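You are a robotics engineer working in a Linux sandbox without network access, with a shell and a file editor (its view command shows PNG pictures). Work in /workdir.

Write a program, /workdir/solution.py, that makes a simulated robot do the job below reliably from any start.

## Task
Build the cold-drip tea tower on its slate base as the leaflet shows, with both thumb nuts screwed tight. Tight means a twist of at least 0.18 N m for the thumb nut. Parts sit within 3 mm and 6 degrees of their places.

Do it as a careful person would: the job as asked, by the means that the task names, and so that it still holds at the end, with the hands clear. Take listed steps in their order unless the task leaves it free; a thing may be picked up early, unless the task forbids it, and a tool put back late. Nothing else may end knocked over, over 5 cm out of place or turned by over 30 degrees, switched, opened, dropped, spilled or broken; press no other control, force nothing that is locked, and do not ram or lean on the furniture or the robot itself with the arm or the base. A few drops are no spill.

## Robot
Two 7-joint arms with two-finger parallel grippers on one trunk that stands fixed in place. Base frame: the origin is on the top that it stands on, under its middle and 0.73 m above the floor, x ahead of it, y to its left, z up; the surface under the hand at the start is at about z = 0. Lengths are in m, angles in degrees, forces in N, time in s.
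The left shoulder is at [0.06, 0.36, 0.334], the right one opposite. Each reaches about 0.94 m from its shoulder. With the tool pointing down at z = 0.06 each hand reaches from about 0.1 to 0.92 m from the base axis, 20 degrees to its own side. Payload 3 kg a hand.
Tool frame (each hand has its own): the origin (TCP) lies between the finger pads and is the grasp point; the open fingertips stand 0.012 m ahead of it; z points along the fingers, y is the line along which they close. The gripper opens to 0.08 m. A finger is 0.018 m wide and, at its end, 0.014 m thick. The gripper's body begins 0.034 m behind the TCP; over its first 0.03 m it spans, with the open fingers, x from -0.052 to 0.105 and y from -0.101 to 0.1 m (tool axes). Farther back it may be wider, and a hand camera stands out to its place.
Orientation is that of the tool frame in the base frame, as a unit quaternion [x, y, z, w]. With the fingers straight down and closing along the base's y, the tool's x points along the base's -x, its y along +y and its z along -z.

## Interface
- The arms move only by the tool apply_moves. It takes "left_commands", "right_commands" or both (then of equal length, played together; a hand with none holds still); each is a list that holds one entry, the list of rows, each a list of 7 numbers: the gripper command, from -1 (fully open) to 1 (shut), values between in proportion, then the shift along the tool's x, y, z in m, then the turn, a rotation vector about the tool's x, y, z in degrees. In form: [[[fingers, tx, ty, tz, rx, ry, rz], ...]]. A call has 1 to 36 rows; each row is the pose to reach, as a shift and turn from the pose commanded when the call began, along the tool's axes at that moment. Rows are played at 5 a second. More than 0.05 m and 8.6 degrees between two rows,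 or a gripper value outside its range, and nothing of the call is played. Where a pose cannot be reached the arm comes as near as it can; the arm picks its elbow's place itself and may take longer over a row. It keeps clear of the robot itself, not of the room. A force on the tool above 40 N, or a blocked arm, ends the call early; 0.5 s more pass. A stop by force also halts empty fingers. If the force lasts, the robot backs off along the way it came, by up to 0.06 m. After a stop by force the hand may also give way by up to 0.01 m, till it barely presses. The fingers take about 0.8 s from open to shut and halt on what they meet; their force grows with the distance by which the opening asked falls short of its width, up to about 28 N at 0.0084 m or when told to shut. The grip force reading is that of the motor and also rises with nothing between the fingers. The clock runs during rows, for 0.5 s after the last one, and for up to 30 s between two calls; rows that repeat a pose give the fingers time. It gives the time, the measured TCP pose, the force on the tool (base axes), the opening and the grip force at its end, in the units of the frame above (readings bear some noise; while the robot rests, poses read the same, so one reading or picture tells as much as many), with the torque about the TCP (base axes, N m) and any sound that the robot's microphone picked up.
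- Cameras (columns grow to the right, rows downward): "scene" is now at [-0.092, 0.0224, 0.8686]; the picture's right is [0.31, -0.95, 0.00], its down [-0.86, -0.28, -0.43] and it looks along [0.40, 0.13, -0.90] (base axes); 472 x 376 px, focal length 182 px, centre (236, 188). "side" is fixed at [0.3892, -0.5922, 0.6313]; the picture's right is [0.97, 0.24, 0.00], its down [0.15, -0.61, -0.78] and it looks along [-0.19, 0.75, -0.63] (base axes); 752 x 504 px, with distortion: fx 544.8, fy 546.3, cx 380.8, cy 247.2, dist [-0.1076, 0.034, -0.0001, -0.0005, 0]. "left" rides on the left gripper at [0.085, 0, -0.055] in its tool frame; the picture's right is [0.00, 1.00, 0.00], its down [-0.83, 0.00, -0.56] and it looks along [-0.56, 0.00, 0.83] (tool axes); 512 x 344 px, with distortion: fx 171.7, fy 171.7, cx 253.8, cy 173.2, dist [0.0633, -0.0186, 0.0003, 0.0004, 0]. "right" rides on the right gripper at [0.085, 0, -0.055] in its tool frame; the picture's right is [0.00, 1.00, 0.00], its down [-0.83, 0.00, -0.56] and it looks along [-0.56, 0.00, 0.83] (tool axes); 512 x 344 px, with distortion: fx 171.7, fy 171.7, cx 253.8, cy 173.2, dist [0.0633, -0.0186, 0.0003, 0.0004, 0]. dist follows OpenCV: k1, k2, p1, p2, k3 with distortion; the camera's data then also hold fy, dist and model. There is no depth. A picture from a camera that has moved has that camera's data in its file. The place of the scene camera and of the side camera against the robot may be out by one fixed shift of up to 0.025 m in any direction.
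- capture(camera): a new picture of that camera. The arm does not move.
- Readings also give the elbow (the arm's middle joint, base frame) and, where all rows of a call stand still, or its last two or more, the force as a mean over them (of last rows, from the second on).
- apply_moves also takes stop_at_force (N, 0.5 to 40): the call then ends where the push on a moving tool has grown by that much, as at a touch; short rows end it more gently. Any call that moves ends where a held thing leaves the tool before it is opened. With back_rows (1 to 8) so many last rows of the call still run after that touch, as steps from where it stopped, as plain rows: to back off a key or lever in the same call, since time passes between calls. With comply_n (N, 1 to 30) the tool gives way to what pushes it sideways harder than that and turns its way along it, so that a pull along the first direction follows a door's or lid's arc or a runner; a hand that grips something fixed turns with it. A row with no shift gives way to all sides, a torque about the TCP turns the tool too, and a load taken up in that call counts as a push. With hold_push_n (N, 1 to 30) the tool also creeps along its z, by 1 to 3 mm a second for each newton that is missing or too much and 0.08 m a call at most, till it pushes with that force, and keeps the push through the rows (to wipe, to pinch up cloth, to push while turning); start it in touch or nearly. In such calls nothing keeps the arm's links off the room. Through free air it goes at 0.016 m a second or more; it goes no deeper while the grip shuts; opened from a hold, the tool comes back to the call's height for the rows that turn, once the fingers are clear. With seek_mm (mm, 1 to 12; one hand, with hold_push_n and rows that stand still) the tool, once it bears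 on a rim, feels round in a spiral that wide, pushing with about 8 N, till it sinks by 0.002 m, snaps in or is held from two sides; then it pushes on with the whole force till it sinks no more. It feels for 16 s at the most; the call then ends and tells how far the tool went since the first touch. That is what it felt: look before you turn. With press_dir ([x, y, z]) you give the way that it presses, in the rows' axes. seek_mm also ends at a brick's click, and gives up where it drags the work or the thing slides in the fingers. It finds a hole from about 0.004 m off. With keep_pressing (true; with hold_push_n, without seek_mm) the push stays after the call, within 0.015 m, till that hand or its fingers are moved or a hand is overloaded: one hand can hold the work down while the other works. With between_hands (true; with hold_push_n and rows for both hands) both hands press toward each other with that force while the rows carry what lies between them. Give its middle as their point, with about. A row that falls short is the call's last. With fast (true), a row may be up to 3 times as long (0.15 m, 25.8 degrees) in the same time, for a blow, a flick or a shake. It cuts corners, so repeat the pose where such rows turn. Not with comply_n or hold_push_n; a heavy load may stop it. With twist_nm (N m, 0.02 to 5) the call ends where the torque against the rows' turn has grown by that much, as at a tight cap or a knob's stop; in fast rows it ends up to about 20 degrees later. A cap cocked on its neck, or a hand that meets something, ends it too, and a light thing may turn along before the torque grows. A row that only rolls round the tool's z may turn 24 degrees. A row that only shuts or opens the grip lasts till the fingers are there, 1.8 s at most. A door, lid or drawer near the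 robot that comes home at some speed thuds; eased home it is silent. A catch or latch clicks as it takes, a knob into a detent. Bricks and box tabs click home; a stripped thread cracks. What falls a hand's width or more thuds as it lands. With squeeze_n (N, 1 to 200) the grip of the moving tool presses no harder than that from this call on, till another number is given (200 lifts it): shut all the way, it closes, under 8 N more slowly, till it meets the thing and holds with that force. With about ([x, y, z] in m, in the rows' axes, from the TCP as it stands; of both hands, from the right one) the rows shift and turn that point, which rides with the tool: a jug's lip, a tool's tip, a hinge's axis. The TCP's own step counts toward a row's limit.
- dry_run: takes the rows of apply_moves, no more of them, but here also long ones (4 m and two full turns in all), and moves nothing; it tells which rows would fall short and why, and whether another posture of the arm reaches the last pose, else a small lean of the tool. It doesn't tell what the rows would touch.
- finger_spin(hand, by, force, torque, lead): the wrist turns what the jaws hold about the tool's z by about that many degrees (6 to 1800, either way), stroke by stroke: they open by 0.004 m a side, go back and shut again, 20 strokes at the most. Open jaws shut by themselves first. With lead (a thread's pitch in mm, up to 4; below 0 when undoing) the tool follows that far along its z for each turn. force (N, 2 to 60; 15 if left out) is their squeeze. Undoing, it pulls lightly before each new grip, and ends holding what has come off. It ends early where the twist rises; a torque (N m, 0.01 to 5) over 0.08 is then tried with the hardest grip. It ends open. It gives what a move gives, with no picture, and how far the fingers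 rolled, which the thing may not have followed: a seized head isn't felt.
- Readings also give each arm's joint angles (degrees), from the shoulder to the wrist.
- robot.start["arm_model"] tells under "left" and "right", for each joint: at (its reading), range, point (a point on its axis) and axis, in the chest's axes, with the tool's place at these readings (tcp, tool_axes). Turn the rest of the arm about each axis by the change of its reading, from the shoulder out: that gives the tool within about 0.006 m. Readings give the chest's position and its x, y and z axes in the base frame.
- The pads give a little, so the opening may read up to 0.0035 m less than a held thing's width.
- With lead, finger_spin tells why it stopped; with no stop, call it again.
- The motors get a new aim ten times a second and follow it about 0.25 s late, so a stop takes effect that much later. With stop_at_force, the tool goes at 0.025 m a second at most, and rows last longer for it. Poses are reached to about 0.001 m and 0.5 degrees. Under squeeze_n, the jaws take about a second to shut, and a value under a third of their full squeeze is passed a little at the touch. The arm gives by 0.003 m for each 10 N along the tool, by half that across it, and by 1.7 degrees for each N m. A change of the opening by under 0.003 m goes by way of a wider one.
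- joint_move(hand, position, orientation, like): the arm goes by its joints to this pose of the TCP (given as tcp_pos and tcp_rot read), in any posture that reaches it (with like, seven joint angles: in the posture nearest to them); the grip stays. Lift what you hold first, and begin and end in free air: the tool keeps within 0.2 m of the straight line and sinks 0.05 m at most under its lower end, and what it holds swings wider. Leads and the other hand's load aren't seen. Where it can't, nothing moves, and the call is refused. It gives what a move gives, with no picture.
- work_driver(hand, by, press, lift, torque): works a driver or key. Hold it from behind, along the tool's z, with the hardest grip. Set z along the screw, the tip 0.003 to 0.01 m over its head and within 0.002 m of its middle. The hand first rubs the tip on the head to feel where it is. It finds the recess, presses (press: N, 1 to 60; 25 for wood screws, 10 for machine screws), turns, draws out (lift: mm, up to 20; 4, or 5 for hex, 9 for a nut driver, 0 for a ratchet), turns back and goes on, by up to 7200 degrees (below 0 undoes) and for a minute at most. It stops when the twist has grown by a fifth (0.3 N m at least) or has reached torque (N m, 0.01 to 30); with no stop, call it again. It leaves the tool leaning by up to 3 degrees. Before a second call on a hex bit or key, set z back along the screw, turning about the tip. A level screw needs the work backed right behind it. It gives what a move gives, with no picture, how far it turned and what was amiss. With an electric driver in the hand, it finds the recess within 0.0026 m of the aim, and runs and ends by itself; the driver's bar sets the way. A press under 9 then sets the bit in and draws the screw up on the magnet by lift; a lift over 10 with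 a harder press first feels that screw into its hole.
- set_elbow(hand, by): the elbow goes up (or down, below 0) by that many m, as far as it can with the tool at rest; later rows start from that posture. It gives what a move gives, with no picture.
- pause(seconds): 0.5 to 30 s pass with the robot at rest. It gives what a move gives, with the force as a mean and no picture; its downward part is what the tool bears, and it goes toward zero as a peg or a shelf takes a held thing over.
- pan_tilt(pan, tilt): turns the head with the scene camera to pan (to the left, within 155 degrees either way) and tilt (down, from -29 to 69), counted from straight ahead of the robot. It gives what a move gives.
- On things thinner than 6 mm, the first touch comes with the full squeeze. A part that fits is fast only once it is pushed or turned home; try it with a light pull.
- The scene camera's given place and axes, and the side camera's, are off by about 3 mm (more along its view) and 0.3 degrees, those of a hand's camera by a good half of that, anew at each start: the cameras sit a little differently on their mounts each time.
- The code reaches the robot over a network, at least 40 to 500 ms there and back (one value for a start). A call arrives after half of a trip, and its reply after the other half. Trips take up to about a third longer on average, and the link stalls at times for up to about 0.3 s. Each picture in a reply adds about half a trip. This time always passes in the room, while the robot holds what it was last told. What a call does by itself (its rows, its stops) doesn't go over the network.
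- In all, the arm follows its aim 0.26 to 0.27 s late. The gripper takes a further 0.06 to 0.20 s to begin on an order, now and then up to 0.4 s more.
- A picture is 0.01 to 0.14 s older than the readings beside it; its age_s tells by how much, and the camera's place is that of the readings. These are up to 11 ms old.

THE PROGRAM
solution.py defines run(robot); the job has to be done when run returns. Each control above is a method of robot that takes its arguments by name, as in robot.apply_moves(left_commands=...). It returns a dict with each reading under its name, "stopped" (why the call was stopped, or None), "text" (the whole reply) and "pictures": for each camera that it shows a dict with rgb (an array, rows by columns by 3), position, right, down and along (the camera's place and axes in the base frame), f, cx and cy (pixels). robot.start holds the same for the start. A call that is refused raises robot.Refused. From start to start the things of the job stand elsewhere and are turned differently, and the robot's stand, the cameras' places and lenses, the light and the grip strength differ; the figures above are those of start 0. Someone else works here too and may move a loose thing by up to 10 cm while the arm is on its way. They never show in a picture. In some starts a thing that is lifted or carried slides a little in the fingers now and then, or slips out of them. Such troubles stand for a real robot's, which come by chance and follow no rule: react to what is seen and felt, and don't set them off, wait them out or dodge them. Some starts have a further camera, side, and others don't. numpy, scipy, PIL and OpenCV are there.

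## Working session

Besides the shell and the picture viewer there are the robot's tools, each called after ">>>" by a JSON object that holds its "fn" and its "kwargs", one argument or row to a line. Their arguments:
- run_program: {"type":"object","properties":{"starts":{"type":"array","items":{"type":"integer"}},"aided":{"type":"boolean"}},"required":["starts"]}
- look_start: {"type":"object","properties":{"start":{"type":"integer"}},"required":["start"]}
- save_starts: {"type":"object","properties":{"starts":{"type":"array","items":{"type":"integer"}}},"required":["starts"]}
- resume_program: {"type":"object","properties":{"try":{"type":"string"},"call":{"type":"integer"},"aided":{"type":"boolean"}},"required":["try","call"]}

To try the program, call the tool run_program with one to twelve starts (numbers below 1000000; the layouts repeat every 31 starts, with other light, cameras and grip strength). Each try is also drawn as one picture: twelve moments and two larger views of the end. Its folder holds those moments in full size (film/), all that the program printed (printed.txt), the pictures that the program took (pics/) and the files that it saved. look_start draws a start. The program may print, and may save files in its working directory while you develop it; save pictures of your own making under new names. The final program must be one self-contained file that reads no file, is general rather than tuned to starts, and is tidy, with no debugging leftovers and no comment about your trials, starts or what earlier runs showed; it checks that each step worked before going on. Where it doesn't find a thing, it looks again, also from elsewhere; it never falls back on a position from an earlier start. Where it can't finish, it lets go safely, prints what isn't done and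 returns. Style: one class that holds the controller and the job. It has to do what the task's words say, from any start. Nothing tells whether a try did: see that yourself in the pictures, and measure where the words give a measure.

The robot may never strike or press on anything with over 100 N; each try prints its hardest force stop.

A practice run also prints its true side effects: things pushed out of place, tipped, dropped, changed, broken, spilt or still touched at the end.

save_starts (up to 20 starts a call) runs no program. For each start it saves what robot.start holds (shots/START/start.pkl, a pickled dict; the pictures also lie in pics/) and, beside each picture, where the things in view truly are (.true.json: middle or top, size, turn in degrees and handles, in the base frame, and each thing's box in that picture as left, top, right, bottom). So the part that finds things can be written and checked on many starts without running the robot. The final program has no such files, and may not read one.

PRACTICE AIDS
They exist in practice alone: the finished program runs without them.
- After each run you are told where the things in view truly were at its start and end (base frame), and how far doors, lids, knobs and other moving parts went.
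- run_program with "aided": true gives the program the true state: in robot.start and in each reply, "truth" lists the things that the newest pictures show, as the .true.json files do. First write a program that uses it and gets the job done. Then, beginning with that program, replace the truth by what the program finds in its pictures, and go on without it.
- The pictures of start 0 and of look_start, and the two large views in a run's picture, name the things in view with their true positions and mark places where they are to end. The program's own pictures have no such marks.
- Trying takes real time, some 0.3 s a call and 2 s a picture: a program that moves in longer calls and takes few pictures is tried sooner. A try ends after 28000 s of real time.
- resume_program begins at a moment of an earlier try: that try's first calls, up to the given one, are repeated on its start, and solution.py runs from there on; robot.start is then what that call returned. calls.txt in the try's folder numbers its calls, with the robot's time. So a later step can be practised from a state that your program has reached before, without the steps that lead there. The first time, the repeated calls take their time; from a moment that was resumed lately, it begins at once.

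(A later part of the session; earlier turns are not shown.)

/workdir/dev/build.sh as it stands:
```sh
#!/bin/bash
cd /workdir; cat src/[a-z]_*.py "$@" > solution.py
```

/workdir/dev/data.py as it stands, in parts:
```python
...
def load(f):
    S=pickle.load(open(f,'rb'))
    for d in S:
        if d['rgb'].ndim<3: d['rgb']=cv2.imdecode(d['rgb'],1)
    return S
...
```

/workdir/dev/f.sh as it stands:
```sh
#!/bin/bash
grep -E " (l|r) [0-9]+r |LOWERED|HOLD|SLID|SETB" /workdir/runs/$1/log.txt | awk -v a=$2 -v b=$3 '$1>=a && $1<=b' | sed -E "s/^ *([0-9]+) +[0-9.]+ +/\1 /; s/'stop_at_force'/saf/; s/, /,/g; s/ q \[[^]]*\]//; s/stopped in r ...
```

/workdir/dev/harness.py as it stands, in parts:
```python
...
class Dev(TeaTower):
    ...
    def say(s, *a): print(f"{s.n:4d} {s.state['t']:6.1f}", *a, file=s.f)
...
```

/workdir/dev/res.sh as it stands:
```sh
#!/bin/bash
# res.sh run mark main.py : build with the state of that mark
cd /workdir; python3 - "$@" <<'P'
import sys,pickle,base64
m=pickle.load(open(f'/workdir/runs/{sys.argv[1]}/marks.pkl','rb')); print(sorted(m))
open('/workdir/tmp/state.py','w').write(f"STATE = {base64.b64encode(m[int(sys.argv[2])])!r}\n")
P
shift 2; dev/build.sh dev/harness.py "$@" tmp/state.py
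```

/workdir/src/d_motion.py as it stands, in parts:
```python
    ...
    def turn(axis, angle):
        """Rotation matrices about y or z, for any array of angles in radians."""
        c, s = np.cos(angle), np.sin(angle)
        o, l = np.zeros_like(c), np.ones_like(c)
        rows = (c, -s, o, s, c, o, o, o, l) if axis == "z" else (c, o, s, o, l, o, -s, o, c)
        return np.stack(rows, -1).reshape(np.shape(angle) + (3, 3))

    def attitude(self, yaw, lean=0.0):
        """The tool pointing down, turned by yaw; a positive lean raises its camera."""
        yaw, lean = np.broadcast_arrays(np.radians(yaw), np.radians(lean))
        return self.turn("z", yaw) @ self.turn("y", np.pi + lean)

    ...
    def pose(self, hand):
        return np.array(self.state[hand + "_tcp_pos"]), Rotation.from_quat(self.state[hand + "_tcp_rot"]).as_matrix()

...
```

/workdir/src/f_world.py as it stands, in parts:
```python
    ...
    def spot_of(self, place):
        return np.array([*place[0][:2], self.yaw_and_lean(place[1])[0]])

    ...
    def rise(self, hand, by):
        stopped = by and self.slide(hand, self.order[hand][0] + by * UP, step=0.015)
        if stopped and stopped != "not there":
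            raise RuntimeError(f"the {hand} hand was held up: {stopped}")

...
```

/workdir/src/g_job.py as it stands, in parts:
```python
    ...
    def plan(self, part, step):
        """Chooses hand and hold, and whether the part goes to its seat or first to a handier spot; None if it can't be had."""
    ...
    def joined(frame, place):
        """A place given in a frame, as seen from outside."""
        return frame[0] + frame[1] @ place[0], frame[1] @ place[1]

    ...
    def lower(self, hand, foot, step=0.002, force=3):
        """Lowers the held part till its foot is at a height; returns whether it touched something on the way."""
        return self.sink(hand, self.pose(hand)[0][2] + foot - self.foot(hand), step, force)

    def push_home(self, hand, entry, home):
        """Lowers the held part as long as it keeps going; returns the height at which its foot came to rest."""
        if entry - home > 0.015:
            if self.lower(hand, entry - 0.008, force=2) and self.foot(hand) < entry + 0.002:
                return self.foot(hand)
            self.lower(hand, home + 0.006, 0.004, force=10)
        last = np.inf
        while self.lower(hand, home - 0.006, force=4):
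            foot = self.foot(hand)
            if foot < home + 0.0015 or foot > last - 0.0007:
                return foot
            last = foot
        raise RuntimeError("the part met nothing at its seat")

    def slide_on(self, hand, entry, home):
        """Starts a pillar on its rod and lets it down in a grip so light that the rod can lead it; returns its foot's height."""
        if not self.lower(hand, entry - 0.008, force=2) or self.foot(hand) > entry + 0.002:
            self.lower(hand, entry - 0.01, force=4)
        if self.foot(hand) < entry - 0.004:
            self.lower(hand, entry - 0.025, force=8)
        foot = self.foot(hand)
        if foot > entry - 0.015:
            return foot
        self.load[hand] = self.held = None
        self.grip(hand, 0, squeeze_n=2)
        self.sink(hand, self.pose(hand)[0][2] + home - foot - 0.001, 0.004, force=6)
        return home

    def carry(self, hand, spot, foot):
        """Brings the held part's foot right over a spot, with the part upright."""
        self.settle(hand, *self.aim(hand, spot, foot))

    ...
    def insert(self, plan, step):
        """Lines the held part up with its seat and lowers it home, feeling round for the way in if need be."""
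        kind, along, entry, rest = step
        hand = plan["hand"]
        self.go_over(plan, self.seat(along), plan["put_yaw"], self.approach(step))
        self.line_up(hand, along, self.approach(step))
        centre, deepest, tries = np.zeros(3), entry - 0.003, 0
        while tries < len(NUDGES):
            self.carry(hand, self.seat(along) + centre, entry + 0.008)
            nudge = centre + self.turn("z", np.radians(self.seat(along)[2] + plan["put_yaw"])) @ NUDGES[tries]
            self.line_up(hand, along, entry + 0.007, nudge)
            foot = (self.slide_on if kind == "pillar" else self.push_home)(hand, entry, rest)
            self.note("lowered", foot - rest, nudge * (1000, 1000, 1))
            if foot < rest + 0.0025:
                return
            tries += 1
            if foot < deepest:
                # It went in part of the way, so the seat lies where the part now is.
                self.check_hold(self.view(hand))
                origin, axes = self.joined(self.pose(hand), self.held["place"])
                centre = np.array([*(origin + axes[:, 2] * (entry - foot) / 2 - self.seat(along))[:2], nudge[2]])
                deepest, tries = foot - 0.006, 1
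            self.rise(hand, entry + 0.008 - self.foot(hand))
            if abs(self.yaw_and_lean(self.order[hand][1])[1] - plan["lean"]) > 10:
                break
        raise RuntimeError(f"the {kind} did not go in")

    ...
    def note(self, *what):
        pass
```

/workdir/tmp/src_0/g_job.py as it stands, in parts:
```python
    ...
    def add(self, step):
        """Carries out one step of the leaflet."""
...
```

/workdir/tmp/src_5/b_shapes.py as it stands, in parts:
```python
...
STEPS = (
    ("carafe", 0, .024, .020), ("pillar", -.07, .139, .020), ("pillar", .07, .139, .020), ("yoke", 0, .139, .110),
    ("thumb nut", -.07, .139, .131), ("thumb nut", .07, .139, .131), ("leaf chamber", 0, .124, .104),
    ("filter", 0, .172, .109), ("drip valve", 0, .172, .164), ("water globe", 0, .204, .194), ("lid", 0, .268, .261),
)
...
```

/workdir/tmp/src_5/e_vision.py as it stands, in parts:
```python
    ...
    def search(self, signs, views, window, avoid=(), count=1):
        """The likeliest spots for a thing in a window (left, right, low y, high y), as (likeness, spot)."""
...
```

```bash
cd /workdir && cp -r src tmp/src_6 && cat dev/ed.py dev/m_ins.py && python3 - <<'P'
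import sys; sys.path.insert(0,'dev')
p='/workdir/src/g_job.py'; s=open(p).read()
old=s[s.index("        if entry - home > 0.015:\n"):s.index("        last = np.inf\n")]
new='''        if entry - home > 0.015:
            if self.lower(hand, entry - 0.008, force=2) and abs(self.foot(hand) - entry) > 0.002:
                self.lower(hand, entry - 0.01, force=2)
            if self.foot(hand) > entry - 0.004:
                return self.foot(hand)
            self.lower(hand, home + 0.006, 0.004, force=10)
'''
s=s.replace(old,new)
s=s.replace('''    def slide_on(self''','''    def joggle(self, hand, home):
        """Shifts a part that sticks halfway in to and fro till it goes on; returns its foot's height."""
        stuck = self.spot_of(self.joined(self.pose(hand), self.held["place"]))
        for count in range(12):
            self.carry(hand, stuck + self.turn("z", 2.4 * count) @ (0.0006, 0, 0.3 * (count % 3 - 1)), self.foot(hand) + 0.003)
            foot = self.push_home(hand, home, home)
            self.note("joggled", count, foot - home)
            if foot < home + 0.0025:
                break
        return foot

    def slide_on(self''')
s=s.replace('''            self.note("lowered", foot - rest, nudge * (1000, 1000, 1))
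''','''            self.note("lowered", foot - rest, nudge * (1000, 1000, 1))
            if kind == "yoke" and rest + 0.0025 < foot < entry - 0.012:
                foot = self.joggle(hand, rest)
''')
open(p,'w').write(s)
P
cat > dev/m_yoke.py <<'P'
class Main(Dev):
    def insert(s, plan, step):
        hand = plan['hand']
        for k in range(6):
            s.say('TRIAL', k)
            try: super().insert(plan, step)
            except RuntimeError as e:
                s.say('SETBACK', e)
                if not s.held: raise
            if k < 5: s.rise(hand, 0.165 - s.foot(hand))
    def main(s):
        n = len(s.built)
        for _ in range(4):
            if len(s.built) == n: s.add(STEPS[n])
P
dev/res.sh 040_start117 133 dev/m_yoke.py
```

```text
def sub(p,a,b):
    p='/workdir/'+p; s=open(p).read(); assert s.count(a)==1,(p,a,s.count(a)); open(p,'w').write(s.replace(a,b))
def method(p,name,text):
    """replace the method of that name (with its decorator) by text"""
    import re
    p='/workdir/'+p; s=open(p).read(); m=re.search(r'(    @staticmethod\n)?    def '+name+r'\(',s); assert m,name
    n=re.search(r'\n\n(?=    (def |@|# ---)|\n*def |\n*\Z)',s[m.end():]); e=m.end()+n.start() if n else len(s)-1
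    t=text.strip('\n')
    open(p,'w').write(s[:m.start()]+t+s[e:] if t else s[:m.start()]+s[e+2:])
class Main(Dev):
    def main(s):
        step=STEPS[len(s.built)]; kind,along,entry,rest=step
        part=min([p for p in s.loose if p['kind']==kind],key=lambda p:np.linalg.norm(p['spot'][:2]-s.seat(along)[:2]))
        plan=s.plan(part,step); h=plan['hand']; s.pick(part,plan); s.insert(plan,step); s.say('IN',s.state['text'][:600])
        for off,opts in [((0,1.5),{}),((0,1.5),dict(comply_n=2)),((0,-1.5),dict(comply_n=2)),((1.5,0),dict(comply_n=2)),((0,2),dict(comply_n=1))]:
            s.slide(h,s.order[h][0]+(entry-.012-s.foot(h))*UP,step=.005); s.carry(h,s.seat(along),entry-.012)
            v=s.view(h); s.find_base([v]); s.check_hold(v); s.carry(h,s.seat(along)+(off[0]/1000,off[1]/1000,0),entry-.012)
            s.say('TRY',off,opts)
            s.slide(h,s.order[h][0]+(rest+.006-s.foot(h))*UP,step=.004,stop_at_force=10,**opts)
            v=s.view(h); s.find_base([v]); s.check_hold(v)
[0, 52, 81, 107, 133, 283, 321, 370, 393, 433, 449, 475, 501, 522, 554, 585, 622, 666, 726, 750, 778, 807]
```

>>> {"fn": "resume_program", "kwargs": {
  "try": "040_start117",
  "call": 133,
  "aided": true
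}}

```text
start 117: the program ran to its end; ended at 412 s after 80 calls; force stops 0; side effects: none; picture: runs/042_start117/film.png
truly, at the start (base frame, m): slate base middle [0.258, 0.078, 0.07], turned -9.0 degrees; carafe middle [0.246, 0.215, 0.04], turned 76.0 degrees; pillar middle [0.49, 0.217, 0.045], turned -15.0 degrees; pillar middle [0.406, 0.14, 0.045], turned 12.0 degrees; yoke middle [0.383, 0.379, 0.007], turned 149.0 degrees; leaf chamber middle [0.063, 0.201, 0.034], turned 127.0 degrees; filter middle [0.448, -0.168, 0.039], turned -145.0 degrees; drip valve middle [0.256, -0.17, 0.02], turned -145.0 degrees; water globe middle [0.402, -0.054, 0.037], turned 6.0 degrees; globe lid middle [0.483, 0.151, 0.014], turned -13.0 degrees; thumb nut middle [0.177, 0.394, 0.011], turned 94.0 degrees; thumb nut middle [0.303, -0.038, 0.011], turned 114.0 degrees; leaflet middle [0.649, 0.063, 0.133], turned -89.0 degrees
truly, at the end (base frame, m): slate base middle [0.258, 0.078, 0.07], turned -9.0 degrees; carafe middle [0.258, 0.079, 0.06], turned 17.0 degrees; pillar middle [0.189, 0.09, 0.065], turned -54.0 degrees; pillar middle [0.328, 0.068, 0.065], turned -84.0 degrees; yoke middle [0.258, 0.079, 0.117], turned 171.0 degrees; leaf chamber middle [0.063, 0.201, 0.034], turned 127.0 degrees; filter middle [0.448, -0.168, 0.039], turned -145.0 degrees; drip valve middle [0.256, -0.17, 0.02], turned -145.0 degrees; water globe middle [0.402, -0.054, 0.037], turned 6.0 degrees; globe lid middle [0.483, 0.151, 0.014], turned -13.0 degrees; thumb nut middle [0.177, 0.394, 0.011], turned 94.0 degrees; thumb nut middle [0.303, -0.038, 0.011], turned 114.0 degrees; leaflet middle [0.649, 0.063, 0.133], turned -89.0 degrees
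built 4 cpu 2
```

```bash
cd /workdir && cat > dev/y.sh <<'P'
#!/bin/bash
grep -E "TRIAL|LOWERED|JOGGLED|SETBACK|EXC" /workdir/runs/$1/log.txt | sed -E 's/^ *[0-9]+ +[0-9.]+ //; s/ \[.*//; s/LOWERED 0?//; s/JOGGLED /J/' | awk '/TRIAL/{printf "\n"} {printf "%s | ", $0} END{print ""}'
P
chmod +x dev/y.sh; dev/y.sh 042_start117; dev/res.sh 040_start93 136 dev/m_yoke.py >/dev/null
```

```text
TRIAL 0 | -0.0002 | 
TRIAL 1 | .0004 | 
TRIAL 2 | .0004 | 
TRIAL 3 | .0004 | 
TRIAL 4 | .0002 | 
TRIAL 5 | .0003 | 
```

>>> {"fn": "resume_program", "kwargs": {
  "try": "040_start93",
  "call": 136,
  "aided": true
}}

```text
start 93: the program ran to its end; ended at 886 s after 413 calls; force stops 0; side effects: none; picture: runs/043_start93/film.png
truly, at the start (base frame, m): slate base middle [0.312, 0.151, 0.07], turned 3.0 degrees; carafe middle [0.395, 0.427, 0.04], turned 48.0 degrees; pillar middle [0.485, 0.234, 0.045], turned -172.0 degrees; pillar middle [0.32, -0.097, 0.045], turned 85.0 degrees; yoke middle [0.407, 0.312, 0.007], turned -3.0 degrees; leaf chamber middle [0.209, 0.353, 0.034], turned 102.0 degrees; filter middle [0.097, 0.07, 0.039], turned 20.0 degrees; drip valve middle [0.319, -0.002, 0.02], turned 145.0 degrees; water globe middle [0.475, 0.122, 0.037], turned -102.0 degrees; globe lid middle [0.432, -0.155, 0.014], turned 94.0 degrees; thumb nut middle [0.155, 0.198, 0.011], turned 64.0 degrees; thumb nut middle [0.18, -0.154, 0.011], turned -154.0 degrees; leaflet middle [0.645, 0.164, 0.133], turned -92.0 degrees
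truly, at the end (base frame, m): slate base middle [0.312, 0.151, 0.07], turned 3.0 degrees; carafe middle [0.312, 0.151, 0.06], turned 2.0 degrees; pillar middle [0.243, 0.146, 0.065], turned -161.0 degrees; pillar middle [0.382, 0.155, 0.065], turned 45.0 degrees; yoke middle [0.312, 0.16, 0.137], turned 3.0 degrees; leaf chamber middle [0.209, 0.353, 0.034], turned 102.0 degrees; filter middle [0.097, 0.07, 0.039], turned 20.0 degrees; drip valve middle [0.319, -0.002, 0.02], turned 145.0 degrees; water globe middle [0.475, 0.122, 0.037], turned -102.0 degrees; globe lid middle [0.432, -0.155, 0.014], turned 94.0 degrees; thumb nut middle [0.155, 0.198, 0.011], turned 64.0 degrees; thumb nut middle [0.18, -0.154, 0.011], turned -154.0 degrees; leaflet middle [0.645, 0.164, 0.133], turned -92.0 degrees
EXC RuntimeError('the yoke is not to be seen on its seat')
built 3 cpu 11
```

```bash
cd /workdir && dev/y.sh 043_start93; grep -E "TRIAL" runs/043_start93/log.txt; grep -E "HOLD|BASE " runs/043_start93/log.txt | cut -c1-120 | awk 'NR%6<2' | head -50
```

```text
TRIAL 0 | .0291 | .0288 | .0284 | .029 | .0007 | 
TRIAL 1 | .0002 | 
TRIAL 2 | .0285 | .0289 | .0293 | .0288 | .0282 | .0296 | .0287 | .0295 | .029 | .0288 | .0297 | .0291 | .0287 | .0293 | .0292 | .0292 | .0291 | .029 | .0304 | .0292 | .0295 | SETBACK the yoke did not go in | 
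TRIAL 3 | .0292 | .0288 | .0287 | .0287 | .0287 | .0293 | .0292 | .0298 | .0294 | .03 | .0291 | .0295 | .029 | .0293 | .0292 | .0288 | .0292 | .0291 | .0293 | .0295 | .0292 | SETBACK the yoke did not go in | 
TRIAL 4 | .029 | .029 | .0004 | 
TRIAL 5 | .029 | .029 | .0286 | .029 | .0288 | .0302 | .029 | .0297 | .0291 | .0291 | .0295 | .0292 | .0298 | .0296 | .0293 | .0282 | .0291 | .0294 | .0301 | .0294 | .0292 | SETBACK the yoke did not go in | EXC Traceback (most recent call last): | 
  11  364.4 TRIAL 0
  43  411.1 TRIAL 1
  54  427.1 TRIAL 2
 164  565.2 TRIAL 3
 274  703.2 TRIAL 4
 295  732.0 TRIAL 5
  14  370.6 BASE [0.3129, 0.151, 3.9358] err [0.9, 0.0] 0.9 z [0.0, 0.139] tilt 0
  22  380.0 HOLD yoke met 0.61 change [-0.1, 0.3, -0.1] [0.1, -0.0, 0.1] err [0.1, -1.1, 0.7] tilt 0
  27  386.3 BASE [0.313, 0.1511, 3.8992] err [1.0, 0.1] 0.9 z [0.0, 0.139] tilt 0
  37  399.2 HOLD yoke met 0.63 change [-0.0, 0.3, -0.2] [0.0, -0.2, 0.0] err [0.1, -0.8, 0.1] tilt 0
  46  413.9 BASE [0.313, 0.1511, 4.0198] err [1.0, 0.1] 1.0 z [0.0, 0.139] tilt 0
  57  430.1 HOLD yoke met 0.67 change [-0.2, 0.0, 0.2] [0.1, 0.1, 0.1] err [0.2, -0.6, 0.6] tilt 2
  60  433.4 BASE [0.313, 0.1508, 3.8484] err [1.0, -0.2] 0.8 z [0.0, 0.139] tilt 0
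  70  445.9 HOLD yoke met 0.67 change [-0.1, -0.0, -0.1] [-0.1, 0.0, 0.0] err [-0.3, -1.0, 0.1] tilt 0
  75  452.2 BASE [0.3127, 0.1511, 3.9409] err [0.7, 0.1] 0.9 z [0.0, 0.139] tilt 0
  85  464.8 HOLD yoke met 0.66 change [-0.2, -0.1, 0.0] [-0.0, 0.1, 0.0] err [0.1, -0.5, 0.4] tilt 1
  90  471.1 BASE [0.3129, 0.151, 3.8901] err [0.9, -0.0] 0.9 z [0.0, 0.139] tilt 0
 100  483.6 HOLD yoke met 0.62 change [0.0, 0.1, -0.3] [-0.1, 0.3, 0.1] err [0.3, -0.8, 0.2] tilt 0
 105  490.0 BASE [0.313, 0.1511, 3.9059] err [1.0, 0.1] 0.9 z [0.0, 0.139] tilt 0
 115  502.4 HOLD yoke met 0.60 change [-0.0, -0.1, -0.4] [0.1, 0.2, -0.0] err [0.2, -0.9, 0.4] tilt 0
 120  508.8 BASE [0.3129, 0.1508, 3.8291] err [0.9, -0.2] 0.8 z [0.0, 0.139] tilt 0
 130  521.5 HOLD yoke met 0.61 change [0.1, -0.3, -0.0] [-0.1, 0.1, -0.0] err [-0.6, -0.1, -0.0] tilt 0
 135  527.6 BASE [0.313, 0.1508, 3.9313] err [1.0, -0.2] 0.9 z [0.0, 0.139] tilt 0
 145  540.2 HOLD yoke met 0.60 change [-0.3, -0.0, -0.2] [0.1, 0.1, 0.0] err [0.1, -0.9, 0.6] tilt 0
 150  546.5 BASE [0.3127, 0.1511, 4.0085] err [0.7, 0.1] 1.0 z [0.0, 0.139] tilt 0
 160  558.8 HOLD yoke met 0.62 change [-0.2, 0.5, 0.5] [-0.0, 0.2, 0.0] err [0.8, -0.8, -0.2] tilt 0
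 167  568.2 BASE [0.3127, 0.1512, 3.9925] err [0.7, 0.2] 1.0 z [0.0, 0.139] tilt 0
 175  577.6 HOLD yoke met 0.61 change [-0.0, 0.4, -0.6] [0.1, -0.1, -0.2] err [-0.3, -1.0, 0.7] tilt 0
 180  584.0 BASE [0.3129, 0.151, 3.9438] err [0.9, 0.0] 0.9 z [0.0, 0.139] tilt 0
 190  596.8 HOLD yoke met 0.65 change [-0.2, 0.2, 0.3] [0.2, 0.1, 0.1] err [0.2, -1.2, -0.4] tilt 0
 195  603.1 BASE [0.313, 0.151, 3.8766] err [1.0, -0.0] 0.9 z [0.0, 0.139] tilt 0
 205  615.6 HOLD yoke met 0.60 change [-0.2, 0.0, 0.1] [-0.0, -0.2, -0.0] err [0.2, -1.2, -0.2] tilt 1
 210  621.7 BASE [0.3133, 0.1508, 3.7255] err [1.3, -0.2] 0.7 z [0.0, 0.139] tilt 0
 220  634.2 HOLD yoke met 0.61 change [-0.3, 0.3, 0.2] [-0.0, -0.4, 0.2] err [0.6, -0.6, 0.2] tilt 1
 225  640.4 BASE [0.3133, 0.1508, 3.6104] err [1.3, -0.2] 0.6 z [0.0, 0.139] tilt 0
 235  653.0 HOLD yoke met 0.62 change [0.2, 0.2, 0.1] [-0.2, -0.3, -0.1] err [0.2, -0.7, -0.0] tilt 0
 240  659.2 BASE [0.3128, 0.1511, 3.9639] err [0.8, 0.1] 1.0 z [0.0, 0.139] tilt 0
 250  671.7 HOLD yoke met 0.67 change [-0.4, 0.3, -0.0] [0.1, -0.2, 0.2] err [0.4, -1.0, -0.2] tilt 1
 255  678.0 BASE [0.3129, 0.151, 3.8855] err [0.9, -0.0] 0.9 z [0.0, 0.139] tilt 0
 265  690.6 HOLD yoke met 0.60 change [0.4, -0.1, -0.5] [0.0, 0.4, 0.2] err [-0.2, -1.2, 0.9] tilt 0
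 270  696.7 BASE [0.3129, 0.1508, 3.8551] err [0.9, -0.2] 0.9 z [0.0, 0.139] tilt 0
 280  709.4 HOLD yoke met 0.66 change [-0.0, -0.0, -0.1] [0.1, 0.1, -0.1] err [0.1, -0.9, -0.1] tilt 0
 285  715.8 BASE [0.313, 0.1506, 3.8521] err [1.0, -0.4] 0.9 z [0.0, 0.139] tilt 0
 298  735.0 HOLD yoke met 0.62 change [-0.3, 0.1, 0.0] [-0.2, -0.1, -0.0] err [0.8, -0.9, 0.1] tilt 1
 301  738.3 BASE [0.3125, 0.1507, 3.9502] err [0.5, -0.3] 1.0 z [0.0, 0.139] tilt 0
 311  751.0 HOLD yoke met 0.66 change [-0.2, 0.2, 0.1] [-0.0, 0.2, 0.0] err [0.3, -1.2, 0.2] tilt 0
 316  757.3 BASE [0.3128, 0.1509, 3.8306] err [0.8, -0.1] 0.8 z [0.0, 0.139] tilt 0
 326  770.0 HOLD yoke met 0.65 change [-0.1, -0.1, 0.1] [0.2, 0.2, -0.1] err [0.2, -1.1, 0.2] tilt 1
 331  776.4 BASE [0.3128, 0.1509, 3.9076] err [0.8, -0.1] 0.9 z [0.0, 0.139] tilt 0
 341  789.2 HOLD yoke met 0.65 change [0.5, -0.0, 0.0] [0.1, 0.2, 0.0] err [-0.2, -0.2, 0.3] tilt 0
 346  795.4 BASE [0.3127, 0.1508, 3.8508] err [0.7, -0.2] 0.9 z [0.0, 0.139] tilt 0
 356  808.5 HOLD yoke met 0.62 change [-0.9, -0.4, -0.2] [-0.2, 0.1, -0.1] err [0.9, -0.0, 0.3] tilt 0
 361  814.7 BASE [0.3127, 0.1508, 3.848] err [0.7, -0.2] 0.8 z [0.0, 0.139] tilt 0
 371  827.4 HOLD yoke met 0.66 change [-0.2, -0.0, 0.0] [-0.2, 0.1, 0.1] err [0.4, -1.1, 0.5] tilt 0
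 376  833.8 BASE [0.3124, 0.1506, 3.7597] err [0.4, -0.4] 0.8 z [0.0, 0.139] tilt 0
 386  846.5 HOLD yoke met 0.65 change [0.1, 0.2, -0.1] [0.1, 0.3, -0.1] err [0.2, -0.7, 0.4] tilt 0
```

```bash
cd /workdir && cat tmp/ins.py; ls runs | tr '\n' ' '; sed -n 80,237p src/e_vision.py
```

```text
import sys,glob,re,collections
st=collections.defaultdict(list)
for f in sorted(glob.glob(f'runs/{sys.argv[1]}/log.txt')):
    kind=None; cur=[]
    for l in open(f):
        m=re.search(r"MARK ===== \('([a-z ]+)'",l)
        if m or 'MARK recover' in l or 'MARK screw' in l:
            if cur: st[kind].append((f.split('/')[1][9:],cur))
            cur=[]
            if m: kind=m[1]
        m=re.search(r"LOWERED (\S+)",l)
        if m: cur.append(round(float(m[1])*1000))
    if cur: st[kind].append((f.split('/')[1][9:],cur))
for k,v in st.items():
    print(k,len(v),'first try',sum(len(c)==1 for _,c in v))
    for r,c in v:
        if len(c)>1: print('    ',r,c)
004_start0 005_start0 006_start11 007_start0 007_start1 007_start2 007_start3 007_start4 007_start5 008_start10 008_start13 008_start14 008_start16 008_start17 008_start19 008_start22 008_start24 008_start27 008_start30 008_start7 008_start9 009_start0 009_start11 009_start21 009_start27 009_start28 009_start4 010_start4 011_start11 012_start0 013_start0 013_start11 013_start28 013_start4 014_start0 014_start11 014_start28 014_start4 015_start28 016_start28 017_start28 018_start28 019_start28 020_start28 021_start0 021_start1 021_start10 021_start11 021_start2 021_start3 021_start4 021_start5 021_start6 021_start7 021_start8 021_start9 022_start0 023_start6 024_start4 024_start8 025_start24 026_start24 027_start4 028_start8 029_start8 030_start37 030_start38 030_start39 030_start41 030_start52 030_start53 030_start55 030_start57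 030_start58 030_start59 030_start60 030_start61 031_start3 032_start59 033_start1 033_start12 033_start14 033_start2 033_start5 033_start9 034_start12 035_start1 035_start12 035_start14 035_start2 035_start5 035_start9 036_start63 036_start64 036_start68 036_start72 036_start73 036_start75 036_start83 036_start84 036_start86 036_start89 036_start90 036_start92 037_start89 038_start5 038_start75 038_start89 040_start100 040_start103 040_start106 040_start114 040_start115 040_start117 040_start119 040_start120 040_start121 040_start123 040_start93 040_start99 041_start114 042_start117 043_start93             for i, view in enumerate(views):
                pixels = self.project(view, points)
                free = self.sample(view["free"], pixels).sum(1)
                mean = self.sample(view["colours"][colour], pixels).sum(1) / (free + 1e-3)
                product[i] *= np.clip(mean / share + (share < 0), 0.04, 1)
                shown[i] = np.minimum(shown[i], (free / len(loop)) ** 2)
        return (np.sqrt(product) * shown).sum(0) / (shown.sum(0) + 0.15)

    def search(self, signs, views, window, avoid=(), count=1):
        """The likeliest spots for a thing in a window (left, right, low y, high y), as (likeness, spot)."""
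        step, yaws, loops = signs
        step /= 1000
        grid = np.stack(np.meshgrid(np.arange(window[0], window[1], step), np.arange(window[2], window[3], step), yaws), -1)
        spots = grid.reshape(-1, 3)
        spots = spots[self.distance(spots * (1, 1, 0) + 0.005 * UP, avoid) > 0.008]
        if not len(spots):
            return []
        # The first loop alone weeds out most spots.
        for tested in (loops[:1], loops):
            scores = np.concatenate([self.likeness(tested, views, part) for part in np.array_split(spots, len(spots) // 3000 + 1)])
            kept = scores >= min(0.25, 0.9 * scores.max())
            spots, scores = spots[kept], scores[kept]
        fine = np.linspace(-1, 1, 7)
        nudges = np.stack(np.meshgrid(fine * step, fine * step, fine * (yaws[1] - yaws[0]) if yaws[1:] else 0), -1).reshape(-1, 3)
        found = []
        for _ in range(count + 3):
            near = spots[np.argmax(scores)] + nudges
            values = self.likeness(loops, views, near)
            spot = np.average(near, axis=0, weights=np.exp(60 * (values - values.max())))
            found.append((values.max(), spot))
            scores[np.linalg.norm(spots[:, :2] - spot[:2], axis=1) < 0.027] = 0
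        return sorted(found, key=lambda item: -item[0])[:count]

    # ------------------------------------------------------------------ outlines

    @staticmethod
    def loop(x, half_x, half_y, radius, count):
        """Evenly spaced points round a rectangle with rounded corners, in the plane z = 0."""
        angle = np.linspace(0.001, 2 * np.pi + 0.001, 241)
        normal = np.column_stack([np.cos(angle), np.sin(angle), 0 * angle])
        path = np.sign(normal) * (half_x, half_y, 0) + radius * normal + (x, 0, 0)
        length = np.r_[0, np.cumsum(np.linalg.norm(np.diff(path, axis=0), axis=1))]
        return np.column_stack([np.interp((np.arange(count) + 0.3) / count * length[-1], length, c) for c in path.T])

    @staticmethod
    def covered(drums, eye, points, before=False):
        """Whether the rays from the eye through the points meet the drums; with before, ahead of the points."""
        feet, tops = drums[:, 4], drums[:, 5]
        levels = np.concatenate([feet + 1e-6, tops - 1e-6, np.arange(feet.min() + 1e-4, tops.max(), 0.0025)])
        rays = points - eye
        # Each ray is tried at those levels, and where it passes nearest to the axis.
        shares = np.column_stack([(levels - eye[2]) / rays[:, 2:], -rays[:, :2] @ eye[:2] / (rays[:, :2] ** 2).sum(1)])
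        xs, ys, zs = (eye[i] + rays[:, i:i + 1] * shares for i in range(3))
        inside = np.zeros(shares.shape, bool)
        for x, half_x, half_y, radius, foot, top in drums[np.argsort(drums[:, 3] < 0, kind="stable")]:
            span = (zs > foot) & (zs < top)
            gap = np.hypot(np.maximum(np.abs(xs[span] - x) - half_x, 0), np.maximum(np.abs(ys[span]) - half_y, 0))
            inside[span] = inside[span] | (gap <= radius) if radius >= 0 else inside[span] & (gap > -radius)
        return (inside & (shares < (0.992 if before else np.inf))).any(1)

    def outline(self, drums, eye):
        """Points on the outline of the drums as seen from the eye, and their outward directions."""
        points, tangents = [], []
        for x, half_x, half_y, radius, foot, top in drums:
            radius = abs(radius)
            rim = self.loop(x, half_x, half_y, radius, int(30 + 1500 * radius + 1000 * (half_x + half_y)))
            along = np.roll(rim, 1, axis=0) - np.roll(rim, -1, axis=0)
            for z in (foot, top):
                points.append(rim + z * UP)
                tangents.append(along)
            away = np.hypot(eye[0] - x, eye[1])
            if away > radius and not half_x:
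                heights = np.arange(foot + 0.002, top, 0.003)
                for angle in np.arctan2(eye[1], eye[0] - x) + np.arccos(radius / away) * np.array([-1, 1]):
                    points.append(np.outer(heights, UP) + (x + radius * np.cos(angle), radius * np.sin(angle), 0))
                    tangents.append(np.tile(UP, (len(heights), 1)))
        points = np.vstack(points)
        across = np.cross(np.vstack(tangents), points - eye)
        across /= np.linalg.norm(across, axis=1, keepdims=True)
        sign = self.covered(drums, eye, points - 3e-4 * across) * 1.0 - self.covered(drums, eye, points + 3e-4 * across)
        return points[sign != 0], (across * sign[:, None])[sign != 0]

    def edges(self, shape, place, view, reach):
        """For the outline of a shape at a place: its points, the edge pixels found near them, normals and weights."""
        steps = np.arange(-reach - 3, reach + 3.1, 0.5)
        eye = place[1].T @ (view["position"] - place[0])
        found = [np.zeros((0, 8))]
        for colour, drums in shape.items():
            points, across = self.outline(np.array(drums) / 1000, eye)
            # The slate's lower edges are lost in its shadow.
            shown = (points[:, 2] > 0.019) | (colour != "grey")
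            for other in shape:
                if other not in (colour, "dark"):
                    shown &= ~self.covered(np.array(shape[other]) / 1000, eye, points, before=True)
            if not shown.any():
                continue
            points, across = points[shown], across[shown]
            pixels = self.project(view, place[0] + points @ place[1].T)
            normals = self.project(view, place[0] + (points + 1e-4 * across) @ place[1].T) - pixels
            normals /= np.linalg.norm(normals, axis=1, keepdims=True) + 1e-9
            lines = pixels[:, None] + steps[:, None] * normals[:, None]
            rgb, match, free = (self.sample(image, lines) for image in (view["rgb"], view["colours"][colour], view["free"]))
            slope = np.linalg.norm(rgb[:, 4:-2] - rgb[:, 2:-4], axis=2) / (rgb.mean((1, 2))[:, None] + 30)
            gate = np.clip(match[:, :-6] - match[:, 6:], 0, 1) * (np.minimum(free[:, :-6], free[:, 6:]) > 0.9)
            offsets = steps[3:-3]
            best = np.argmax(np.minimum(slope, 0.5) * gate * np.exp(-0.5 * (offsets / reach) ** 2), axis=1)
            offset = offsets[best]
            for _ in range(3):
                pull = slope ** 3 * np.exp(-0.5 * ((offsets - offset[:, None]) / 0.9) ** 2) + 1e-12
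                offset = pull @ offsets / pull.sum(1)
            each = np.arange(len(best))
            weight = np.minimum(2 * gate[each, best], 1) * np.minimum(slope[each, best] / 0.15, 1)
            seen = free[:, len(steps) // 2] > 0.9
            found.append(np.column_stack([points, pixels + offset[:, None] * normals, normals, weight])[seen])
        return np.vstack(found)

    def fit(self, shape, place, views, slack, reaches=(5, 2.5, 2), pivot=np.zeros(3), level=False, calibrate=False):
        """Moves a shape, within the slack of each of its six freedoms, till its outline lies on the pictures' edges.

        Returns the place and the share of the outline that was met.  The freedoms count along the shape's own axes,
        or with level along the base frame's.  With calibrate, the cameras' mounts move too.
        """
        spread = np.concatenate([slack, [0.5, 0.5], np.tile(MOUNT_SLACK, 2) * calibrate])
        change = np.zeros(len(spread))

        def shifted(change):
            shift, spin = change[:6].reshape(2, 3) @ (place[1] if level else np.eye(3))
            turn = cv2.Rodrigues(spin)[0]
            return self.joined(place, (shift + pivot - turn @ pivot, turn))

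        def misses(change, edges):
            origin, axes = shifted(change)
            parts = []
            for view, edge in zip(views, edges):
                i = HANDS.index(view["hand"])
                pixels = self.project(view, origin + edge[:, :3] @ axes.T, self.mount[view["hand"]] + change[8 + 6 * i:14 + 6 * i])
                parts.append(((edge[:, 3:5] - pixels) * edge[:, 5:7]).sum(1) - change[6 + i])
            return np.concatenate(parts)

        loose = np.flatnonzero(spread)
        mounts = dict(self.mount)
        for reach in reaches:
            self.mount = {hand: mounts[hand] + change[8 + 6 * i:14 + 6 * i] for i, hand in enumerate(HANDS)}
            edges = [self.edges(shape, shifted(change), view, reach) for view in views]
            self.mount = mounts
            weights = np.concatenate([edge[:, 7] for edge in edges])
            miss = misses(change, edges)
            slopes = np.column_stack([miss - misses(change + 0.01 * spread * (np.arange(len(spread)) == i), edges)
                                      for i in loose]) * 100
            step = np.zeros(len(loose))
            for width in np.geomspace(reach, 0.35 * reach, 5):
                trust = weights / (1 + ((miss - slopes @ step) / width) ** 2) ** 2
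                step = np.linalg.solve((slopes.T * trust) @ slopes + np.eye(len(loose)),
                                       (slopes.T * trust) @ miss - change[loose] / spread[loose])
            change[loose] += step * spread[loose]
        self.mount = {hand: mounts[hand] + change[8 + 6 * i:14 + 6 * i] for i, hand in enumerate(HANDS)}
        met = weights * (np.abs(miss - slopes @ step) < 1)
        return shifted(change), met.sum() / max(len(met), 30)
```

```bash
cd /workdir && grep -E "BASE |MARK|CAL " runs/040_start93/log.txt | sed -E 's/ z \[.*//; s/^ *([0-9]+) +[0-9.]+ /\1 /' | awk '/MARK/{n=0} n++<4' | cut -c1-100
```

```text
0 MARK recover
38 BASE [0.3142, 0.1495, 2.8805] err [2.2, -1.5] -0.1
38 CAL right [2.2, -0.2, -1.0, 0.6, -0.7, -2.5] err [0.3, -1.0] 0.1
53 BASE [0.3125, 0.1515, 3.5267] err [0.5, 0.5] 0.5
53 MARK ===== ('carafe', 0, 0.024, 0.02)
69 BASE [0.3127, 0.1518, 3.7222] err [0.7, 0.8] 0.7
72 BASE [0.3135, 0.1517, 3.4687] err [1.5, 0.7] 0.5
77 MARK ===== ('pillar', -0.07, 0.139, 0.02)
98 BASE [0.3121, 0.1494, 3.0458] err [0.1, -1.6] 0.0
101 BASE [0.3121, 0.1495, 3.0304] err [0.1, -1.5] 0.0
110 MARK ===== ('pillar', 0.07, 0.139, 0.02)
124 BASE [0.3135, 0.1502, 3.203] err [1.5, -0.8] 0.2
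127 BASE [0.3132, 0.1502, 3.1445] err [1.2, -0.8] 0.1
136 MARK ===== ('yoke', 0, 0.139, 0.11)
150 BASE [0.3128, 0.1508, 3.7876] err [0.8, -0.2] 0.8
153 BASE [0.3128, 0.1508, 3.936] err [0.8, -0.2] 0.9
158 BASE [0.3129, 0.151, 3.8965] err [0.9, -0.0] 0.9
281 MARK recover
320 MARK ===== ('yoke', 0, 0.139, 0.11)
354 BASE [0.3129, 0.1509, 3.9729] err [0.9, -0.1] 1.0
357 BASE [0.3129, 0.151, 3.8452] err [0.9, -0.0] 0.8
362 BASE [0.3129, 0.1508, 3.8888] err [0.9, -0.2] 0.9
384 MARK ===== ('thumb nut', -0.07, 0.139, 0.131)
398 BASE [0.3128, 0.1492, 3.5478] err [0.8, -1.8] 0.5
401 BASE [0.3128, 0.1492, 3.4876] err [0.8, -1.8] 0.5
406 MARK screw
409 BASE [0.3123, 0.1491, 3.6433] err [0.3, -0.9] -0.4
446 MARK ===== ('thumb nut', 0.07, 0.139, 0.131)
466 BASE [0.3109, 0.1496, 3.5826] err [-0.1, -0.4] 0.6
469 BASE [0.3108, 0.1495, 3.7251] err [-0.2, -0.5] 0.7
474 MARK screw
477 BASE [0.3109, 0.15, 3.8573] err [-0.1, 0.0] 0.9
514 MARK ===== ('leaf chamber', 0, 0.124, 0.104)
535 BASE [0.3112, 0.1494, 3.2455] err [-0.8, -0.6] 0.2
538 BASE [0.3116, 0.1497, 3.2678] err [-0.4, -0.3] 0.3
545 MARK ===== ('filter', 0, 0.172, 0.109)
559 BASE [0.312, 0.1489, 3.3045] err [-0.0, -1.1] 0.3
562 BASE [0.312, 0.1491, 3.2426] err [0.0, -0.9] 0.2
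569 MARK ===== ('drip valve', 0, 0.172, 0.164)
583 BASE [0.3119, 0.1493, 3.4148] err [-0.1, -0.7] 0.4
586 BASE [0.3121, 0.1493, 3.3356] err [0.1, -0.7] 0.3
591 MARK ===== ('water globe', 0, 0.204, 0.194)
606 BASE [0.312, 0.1491, 3.4682] err [0.0, -0.9] 0.5
609 BASE [0.3121, 0.149, 3.3899] err [0.1, -1.0] 0.4
614 MARK ===== ('lid', 0, 0.268, 0.261)
628 BASE [0.3122, 0.1491, 3.6132] err [0.2, -0.9] 0.6
631 BASE [0.3119, 0.149, 3.5139] err [-0.1, -1.0] 0.5
```

```bash
cd /workdir && cat > tmp/yk.py <<'P'
import sys,glob,re,pickle,numpy as np
sys.path.insert(0,'/workdir')
import importlib.util
src=''.join(open(f).read() for f in sorted(glob.glob('/workdir/src/[a-z]_*.py')))
G={}; exec(src,G); T=G['TeaTower']; s=T.__new__(T)
def attempts(run):
    shots=pickle.load(open(f'{run}/shots.pkl','rb')); out=[]; kind=None; last=None; grp=0; pic=0; first=None
    for l in open(f'{run}/log.txt'):
        m=re.search(r"MARK ===== \('([a-z ]+)'",l)
        if m: kind=m[1]; grp+=1
        m=re.search(r"PIC (\d+)",l)
        if m: pic=int(m[1]); first=None
        m=re.search(r"stop_at_force': 2\} p (\[[^]]*\]) (\[[^]]*\])",l)
        if m and first is None: first=(np.array(eval(m[1]))/1000,eval(m[2]))
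        m=re.search(r"LOWERED (\S+)",l)
        if m and kind=='yoke' and first is not None:
            nx=shots[min(pic+1,len(shots)-1)]['belief']; h=nx['held'] or shots[pic]['belief']['held']; b=nx['base']
            pl=T.joined((first[0],s.attitude(*first[1])),h['place']); sp=s.spot_of(pl)
            ty=first[1][0]; by=b[2]+180*round((ty-b[2])/180)
            d=T.turn('z',np.radians(-by))@(sp-b); d[:2]*=1000; d[2]=(d[2]+90)%180-90
            out.append((grp,*d,float(m[1])*1000,h['hand']=='left',h['plan']['hold'][0][1]*1000,ty-by,first[1][1]))
    return np.array(out)
if __name__=='__main__':
    np.set_printoptions(suppress=True,precision=1,linewidth=200)
    for pat in sys.argv[1:]:
        for run in sorted(glob.glob('/workdir/runs/'+pat)):
            try: a=attempts(run)
            except Exception as e: print(run,e); continue
            if not len(a): continue
            for g in np.unique(a[:,0]):
                b=a[a[:,0]==g]; ok=b[b[:,4]<23]
                print(run.split('/')[-1],len(b),'L/aside/skew/lean',b[0,5:].round(),'ok:',[tuple(np.round(r[1:5],1).tolist()) for r in ok][:4])
P
OMP_NUM_THREADS=1 python3 tmp/yk.py '030_*' '033_*' '035_*' '036_*' '04[023]_*'
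```

```text
030_start37 1 L/aside/skew/lean [  0. -32.  -1.  -0.] ok: [(0.6, -1.0, 0.2, -0.1)]
030_start38 1 L/aside/skew/lean [ 0. 32.  1. -0.] ok: [(0.1, 0.5, -0.1, 0.3)]
030_start39 3 L/aside/skew/lean [ 0. 32.  0. -0.] ok: [(-1.6, 0.9, 0.0, 0.0)]
030_start41 1 L/aside/skew/lean [ 0. 32. 19.  0.] ok: [(0.1, 0.2, 0.1, 0.4)]
030_start52 1 L/aside/skew/lean [  0.  32. -20.   0.] ok: [(-0.8, 0.3, 0.3, 0.4)]
/workdir/runs/030_start53 [Errno 2] No such file or directory: '/workdir/runs/030_start53/shots.pkl'
030_start55 2 L/aside/skew/lean [ 0. 32. -1. -0.] ok: [(1.2, -0.3, 0.0, -0.3)]
030_start57 1 L/aside/skew/lean [ 1. 32. 39. -0.] ok: [(-0.0, -0.0, 0.1, -0.1)]
030_start60 2 L/aside/skew/lean [  0. -32. -19.   0.] ok: [(0.9, -0.9, 0.3, 0.0)]
030_start61 1 L/aside/skew/lean [ 0. 32.  3.  0.] ok: [(0.0, 1.2, 4.6, -0.2)]
036_start63 1 L/aside/skew/lean [  0. -32.  -1.  -0.] ok: [(-0.3, 0.2, 0.2, -0.0)]
036_start64 1 L/aside/skew/lean [ 0. 32. 40. -0.] ok: [(0.2, 0.1, -0.1, -0.0)]
036_start68 1 L/aside/skew/lean [  0. -32.  -3.  -0.] ok: [(0.5, 0.1, -0.1, -0.1)]
036_start72 4 L/aside/skew/lean [ 0. 32.  1. -0.] ok: [(-1.3, 0.3, 0.1, 0.2)]
036_start73 1 L/aside/skew/lean [ 1. 32. -0. -0.] ok: [(-0.3, -0.0, -0.0, 0.4)]
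/workdir/runs/036_start75 [Errno 2] No such file or directory: '/workdir/runs/036_start75/shots.pkl'
036_start83 1 L/aside/skew/lean [ 0. 32.  1.  0.] ok: [(0.8, 0.4, 0.1, -0.1)]
036_start84 20 L/aside/skew/lean [ 0. 32. -0. -0.] ok: [(1.3, -2.3, -0.2, -0.3)]
036_start86 1 L/aside/skew/lean [ 0. 32. -3.  0.] ok: [(3.3, 0.7, 0.6, -0.1)]
/workdir/runs/036_start89 [Errno 2] No such file or directory: '/workdir/runs/036_start89/shots.pkl'
036_start90 6 L/aside/skew/lean [  1.  32. -21.   0.] ok: [(0.2, -0.9, 0.7, -0.3)]
036_start92 1 L/aside/skew/lean [ 0. 32. -0. -0.] ok: [(0.1, 0.3, -0.2, 0.1)]
040_start100 8 L/aside/skew/lean [ 0. 32. -2. -0.] ok: [(0.5, 0.1, -0.1, 12.4), (-0.2, 0.9, -0.4, -0.0)]
040_start103 1 L/aside/skew/lean [ 0. 32. 21.  0.] ok: [(1.3, 0.1, -0.3, 0.2)]
040_start106 1 L/aside/skew/lean [ 1. 32. 24. 21.] ok: [(0.9, 0.7, 0.2, -0.5)]
040_start114 5 L/aside/skew/lean [ 0. 32. -0.  1.] ok: [(-0.3, -0.2, -0.4, 0.1)]
040_start115 1 L/aside/skew/lean [ 0. 32. -2. -0.] ok: [(-0.3, 0.3, -0.0, 0.1)]
040_start117 26 L/aside/skew/lean [  0. -32.   0.   0.] ok: [(-0.5, 0.7, 0.1, 20.5), (-0.0, 0.5, 0.2, 14.0)]
040_start117 2 L/aside/skew/lean [  0. -32.  -1.   0.] ok: [(1.5, -0.2, -0.0, -0.4)]
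040_start119 1 L/aside/skew/lean [ 1. 32. 40.  0.] ok: [(-0.5, 0.5, -0.1, 0.5)]
040_start120 27 L/aside/skew/lean [  1. -32. -26.  34.] ok: [(0.2, 2.1, 0.1, 22.3)]
040_start120 4 L/aside/skew/lean [  1. -32. -24.  34.] ok: [(0.8, 0.7, 0.3, -0.5)]
040_start121 1 L/aside/skew/lean [  1.  32. -20.   0.] ok: [(0.1, 0.3, 0.2, 0.0)]
040_start123 37 L/aside/skew/lean [ 0. 32.  0. -0.] ok: [(0.6, -1.6, -0.7, 19.0), (-0.2, -2.8, -0.7, 21.9), (0.0, -2.1, -0.7, 21.8), (-0.4, -3.5, -0.9, 22.3)]
040_start123 1 L/aside/skew/lean [ 0. 32.  1. -0.] ok: [(-0.8, -0.7, 0.2, -0.1)]
040_start93 25 L/aside/skew/lean [ 0. 32. 21. -0.] ok: [(-0.1, -0.0, -0.5, 12.9)]
040_start93 5 L/aside/skew/lean [ 0. 32. 20. -0.] ok: [(-1.0, -1.9, -0.6, 0.3)]
040_start99 1 L/aside/skew/lean [  0. -32.   2.  -0.] ok: [(0.4, -0.1, -0.2, 0.1)]
042_start117 6 L/aside/skew/lean [  0. -32.   0.  -0.] ok: [(-0.2, 0.1, 0.0, -0.2), (-0.7, 0.4, 0.1, 0.4), (0.2, -0.5, -0.1, 0.4), (0.7, 0.2, -0.1, 0.4)]
043_start93 72 L/aside/skew/lean [ 0. 32. 21.  0.] ok: [(-0.3, -0.5, -0.3, 0.7), (-0.2, -1.0, 0.1, 0.2), (-0.4, -0.8, -0.0, 0.4)]
```

```bash
cd /workdir && cat > tmp/yk2.py <<'P'
import sys; sys.path.insert(0,'/workdir/tmp')
from yk import *
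np.set_printoptions(suppress=True,precision=1,linewidth=200)
for run,c in (('043_start93',(-.3,-.8,-.15)),('040_start117',(0,.1,0))):
    a=attempts('/workdir/runs/'+run); a=a[a[:,0]==a[0,0]]
    d=a[:,1:4]-c; r=np.hypot(d[:,0],np.abs(d[:,1])+np.abs(d[:,2])*1.22)
    o=np.argsort(r)[:22]
    print(run); print(np.column_stack([o,r[o],a[o,1:5]]).T)
P
OMP_NUM_THREADS=1 python3 tmp/yk2.py
```

```text
043_start93
[[50.   8.   4.   6.  51.   5.  12.  27.  29.  32.   2.  60.  53.  48.   1.  10.  45.   0.  15.  43.  36.  31. ]
 [ 0.2  0.3  0.5  0.5  0.5  0.6  0.7  0.8  0.9  1.1  1.1  1.1  1.2  1.3  1.3  1.3  1.4  1.4  1.5  1.6  1.6  1.6]
 [-0.4 -0.4 -0.3 -0.7 -0.4 -0.2 -0.7  0.3 -0.4  0.5 -1.4 -1.3 -0.8 -0.1  0.8  0.1 -0.7  0.4 -0.8  0.7  0.8  0.4]
 [-0.8 -0.7 -0.5 -0.6 -0.4 -1.  -0.3 -1.1  0.1 -0.7 -0.7 -1.  -0.1  0.5 -0.3 -1.6 -1.9  0.2 -1.5 -1.3 -0.2  0. ]
 [-0.   0.  -0.3 -0.3 -0.1  0.1 -0.2  0.  -0.2  0.4  0.   0.1  0.1 -0.2  0.1 -0.5  0.   0.   0.5 -0.7  0.3 -0.7]
 [ 0.4 29.3  0.7 28.5 29.   0.2 28.7 29.2 28.7 29.3 28.4 29.1 28.6 29.  28.8 28.2 29.3 29.1 28.8 29.2 30.  28.7]]
040_start117
[[ 4.   5.   0.   3.   9.   2.   7.   1.   6.  15.  10.  14.   8.  11.  17.  13.  16.  21.  24.  12.  25.  19. ]
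 [ 0.5  0.6  0.9  0.9  1.1  1.2  1.3  1.3  1.6  1.6  1.7  1.8  1.9  2.   2.1  2.3  2.3  2.8  3.2  3.2  3.9  4.2]
 [-0.3 -0.  -0.5 -0.6 -0.9 -0.8 -1.2  1.3  1.4 -0.6  1.2 -0.5  0.3 -1.9 -1.8 -2.1  2.3  0.2  2.8  3.2 -3.4 -4.2]
 [ 0.4  0.5  0.7  0.5  0.5  0.8  0.2  0.2  0.1  1.   0.  -0.5  0.6  0.8 -0.1 -0.2 -0.2 -2.4 -0.8  0.4  1.6  0.2]
 [ 0.   0.2  0.1  0.2  0.1 -0.2  0.2  0.   0.6  0.5  0.9  1.   1.2  0.   0.8  0.6 -0.2 -0.3  0.4  0.1  0.4  0.3]
 [28.2 14.  20.5 28.6 28.9 29.4 28.7 28.9 27.7 28.8 28.8 27.6 28.9 29.1 29.4 29.3 28.7 28.8 29.1 29.  29.3 30. ]]
```

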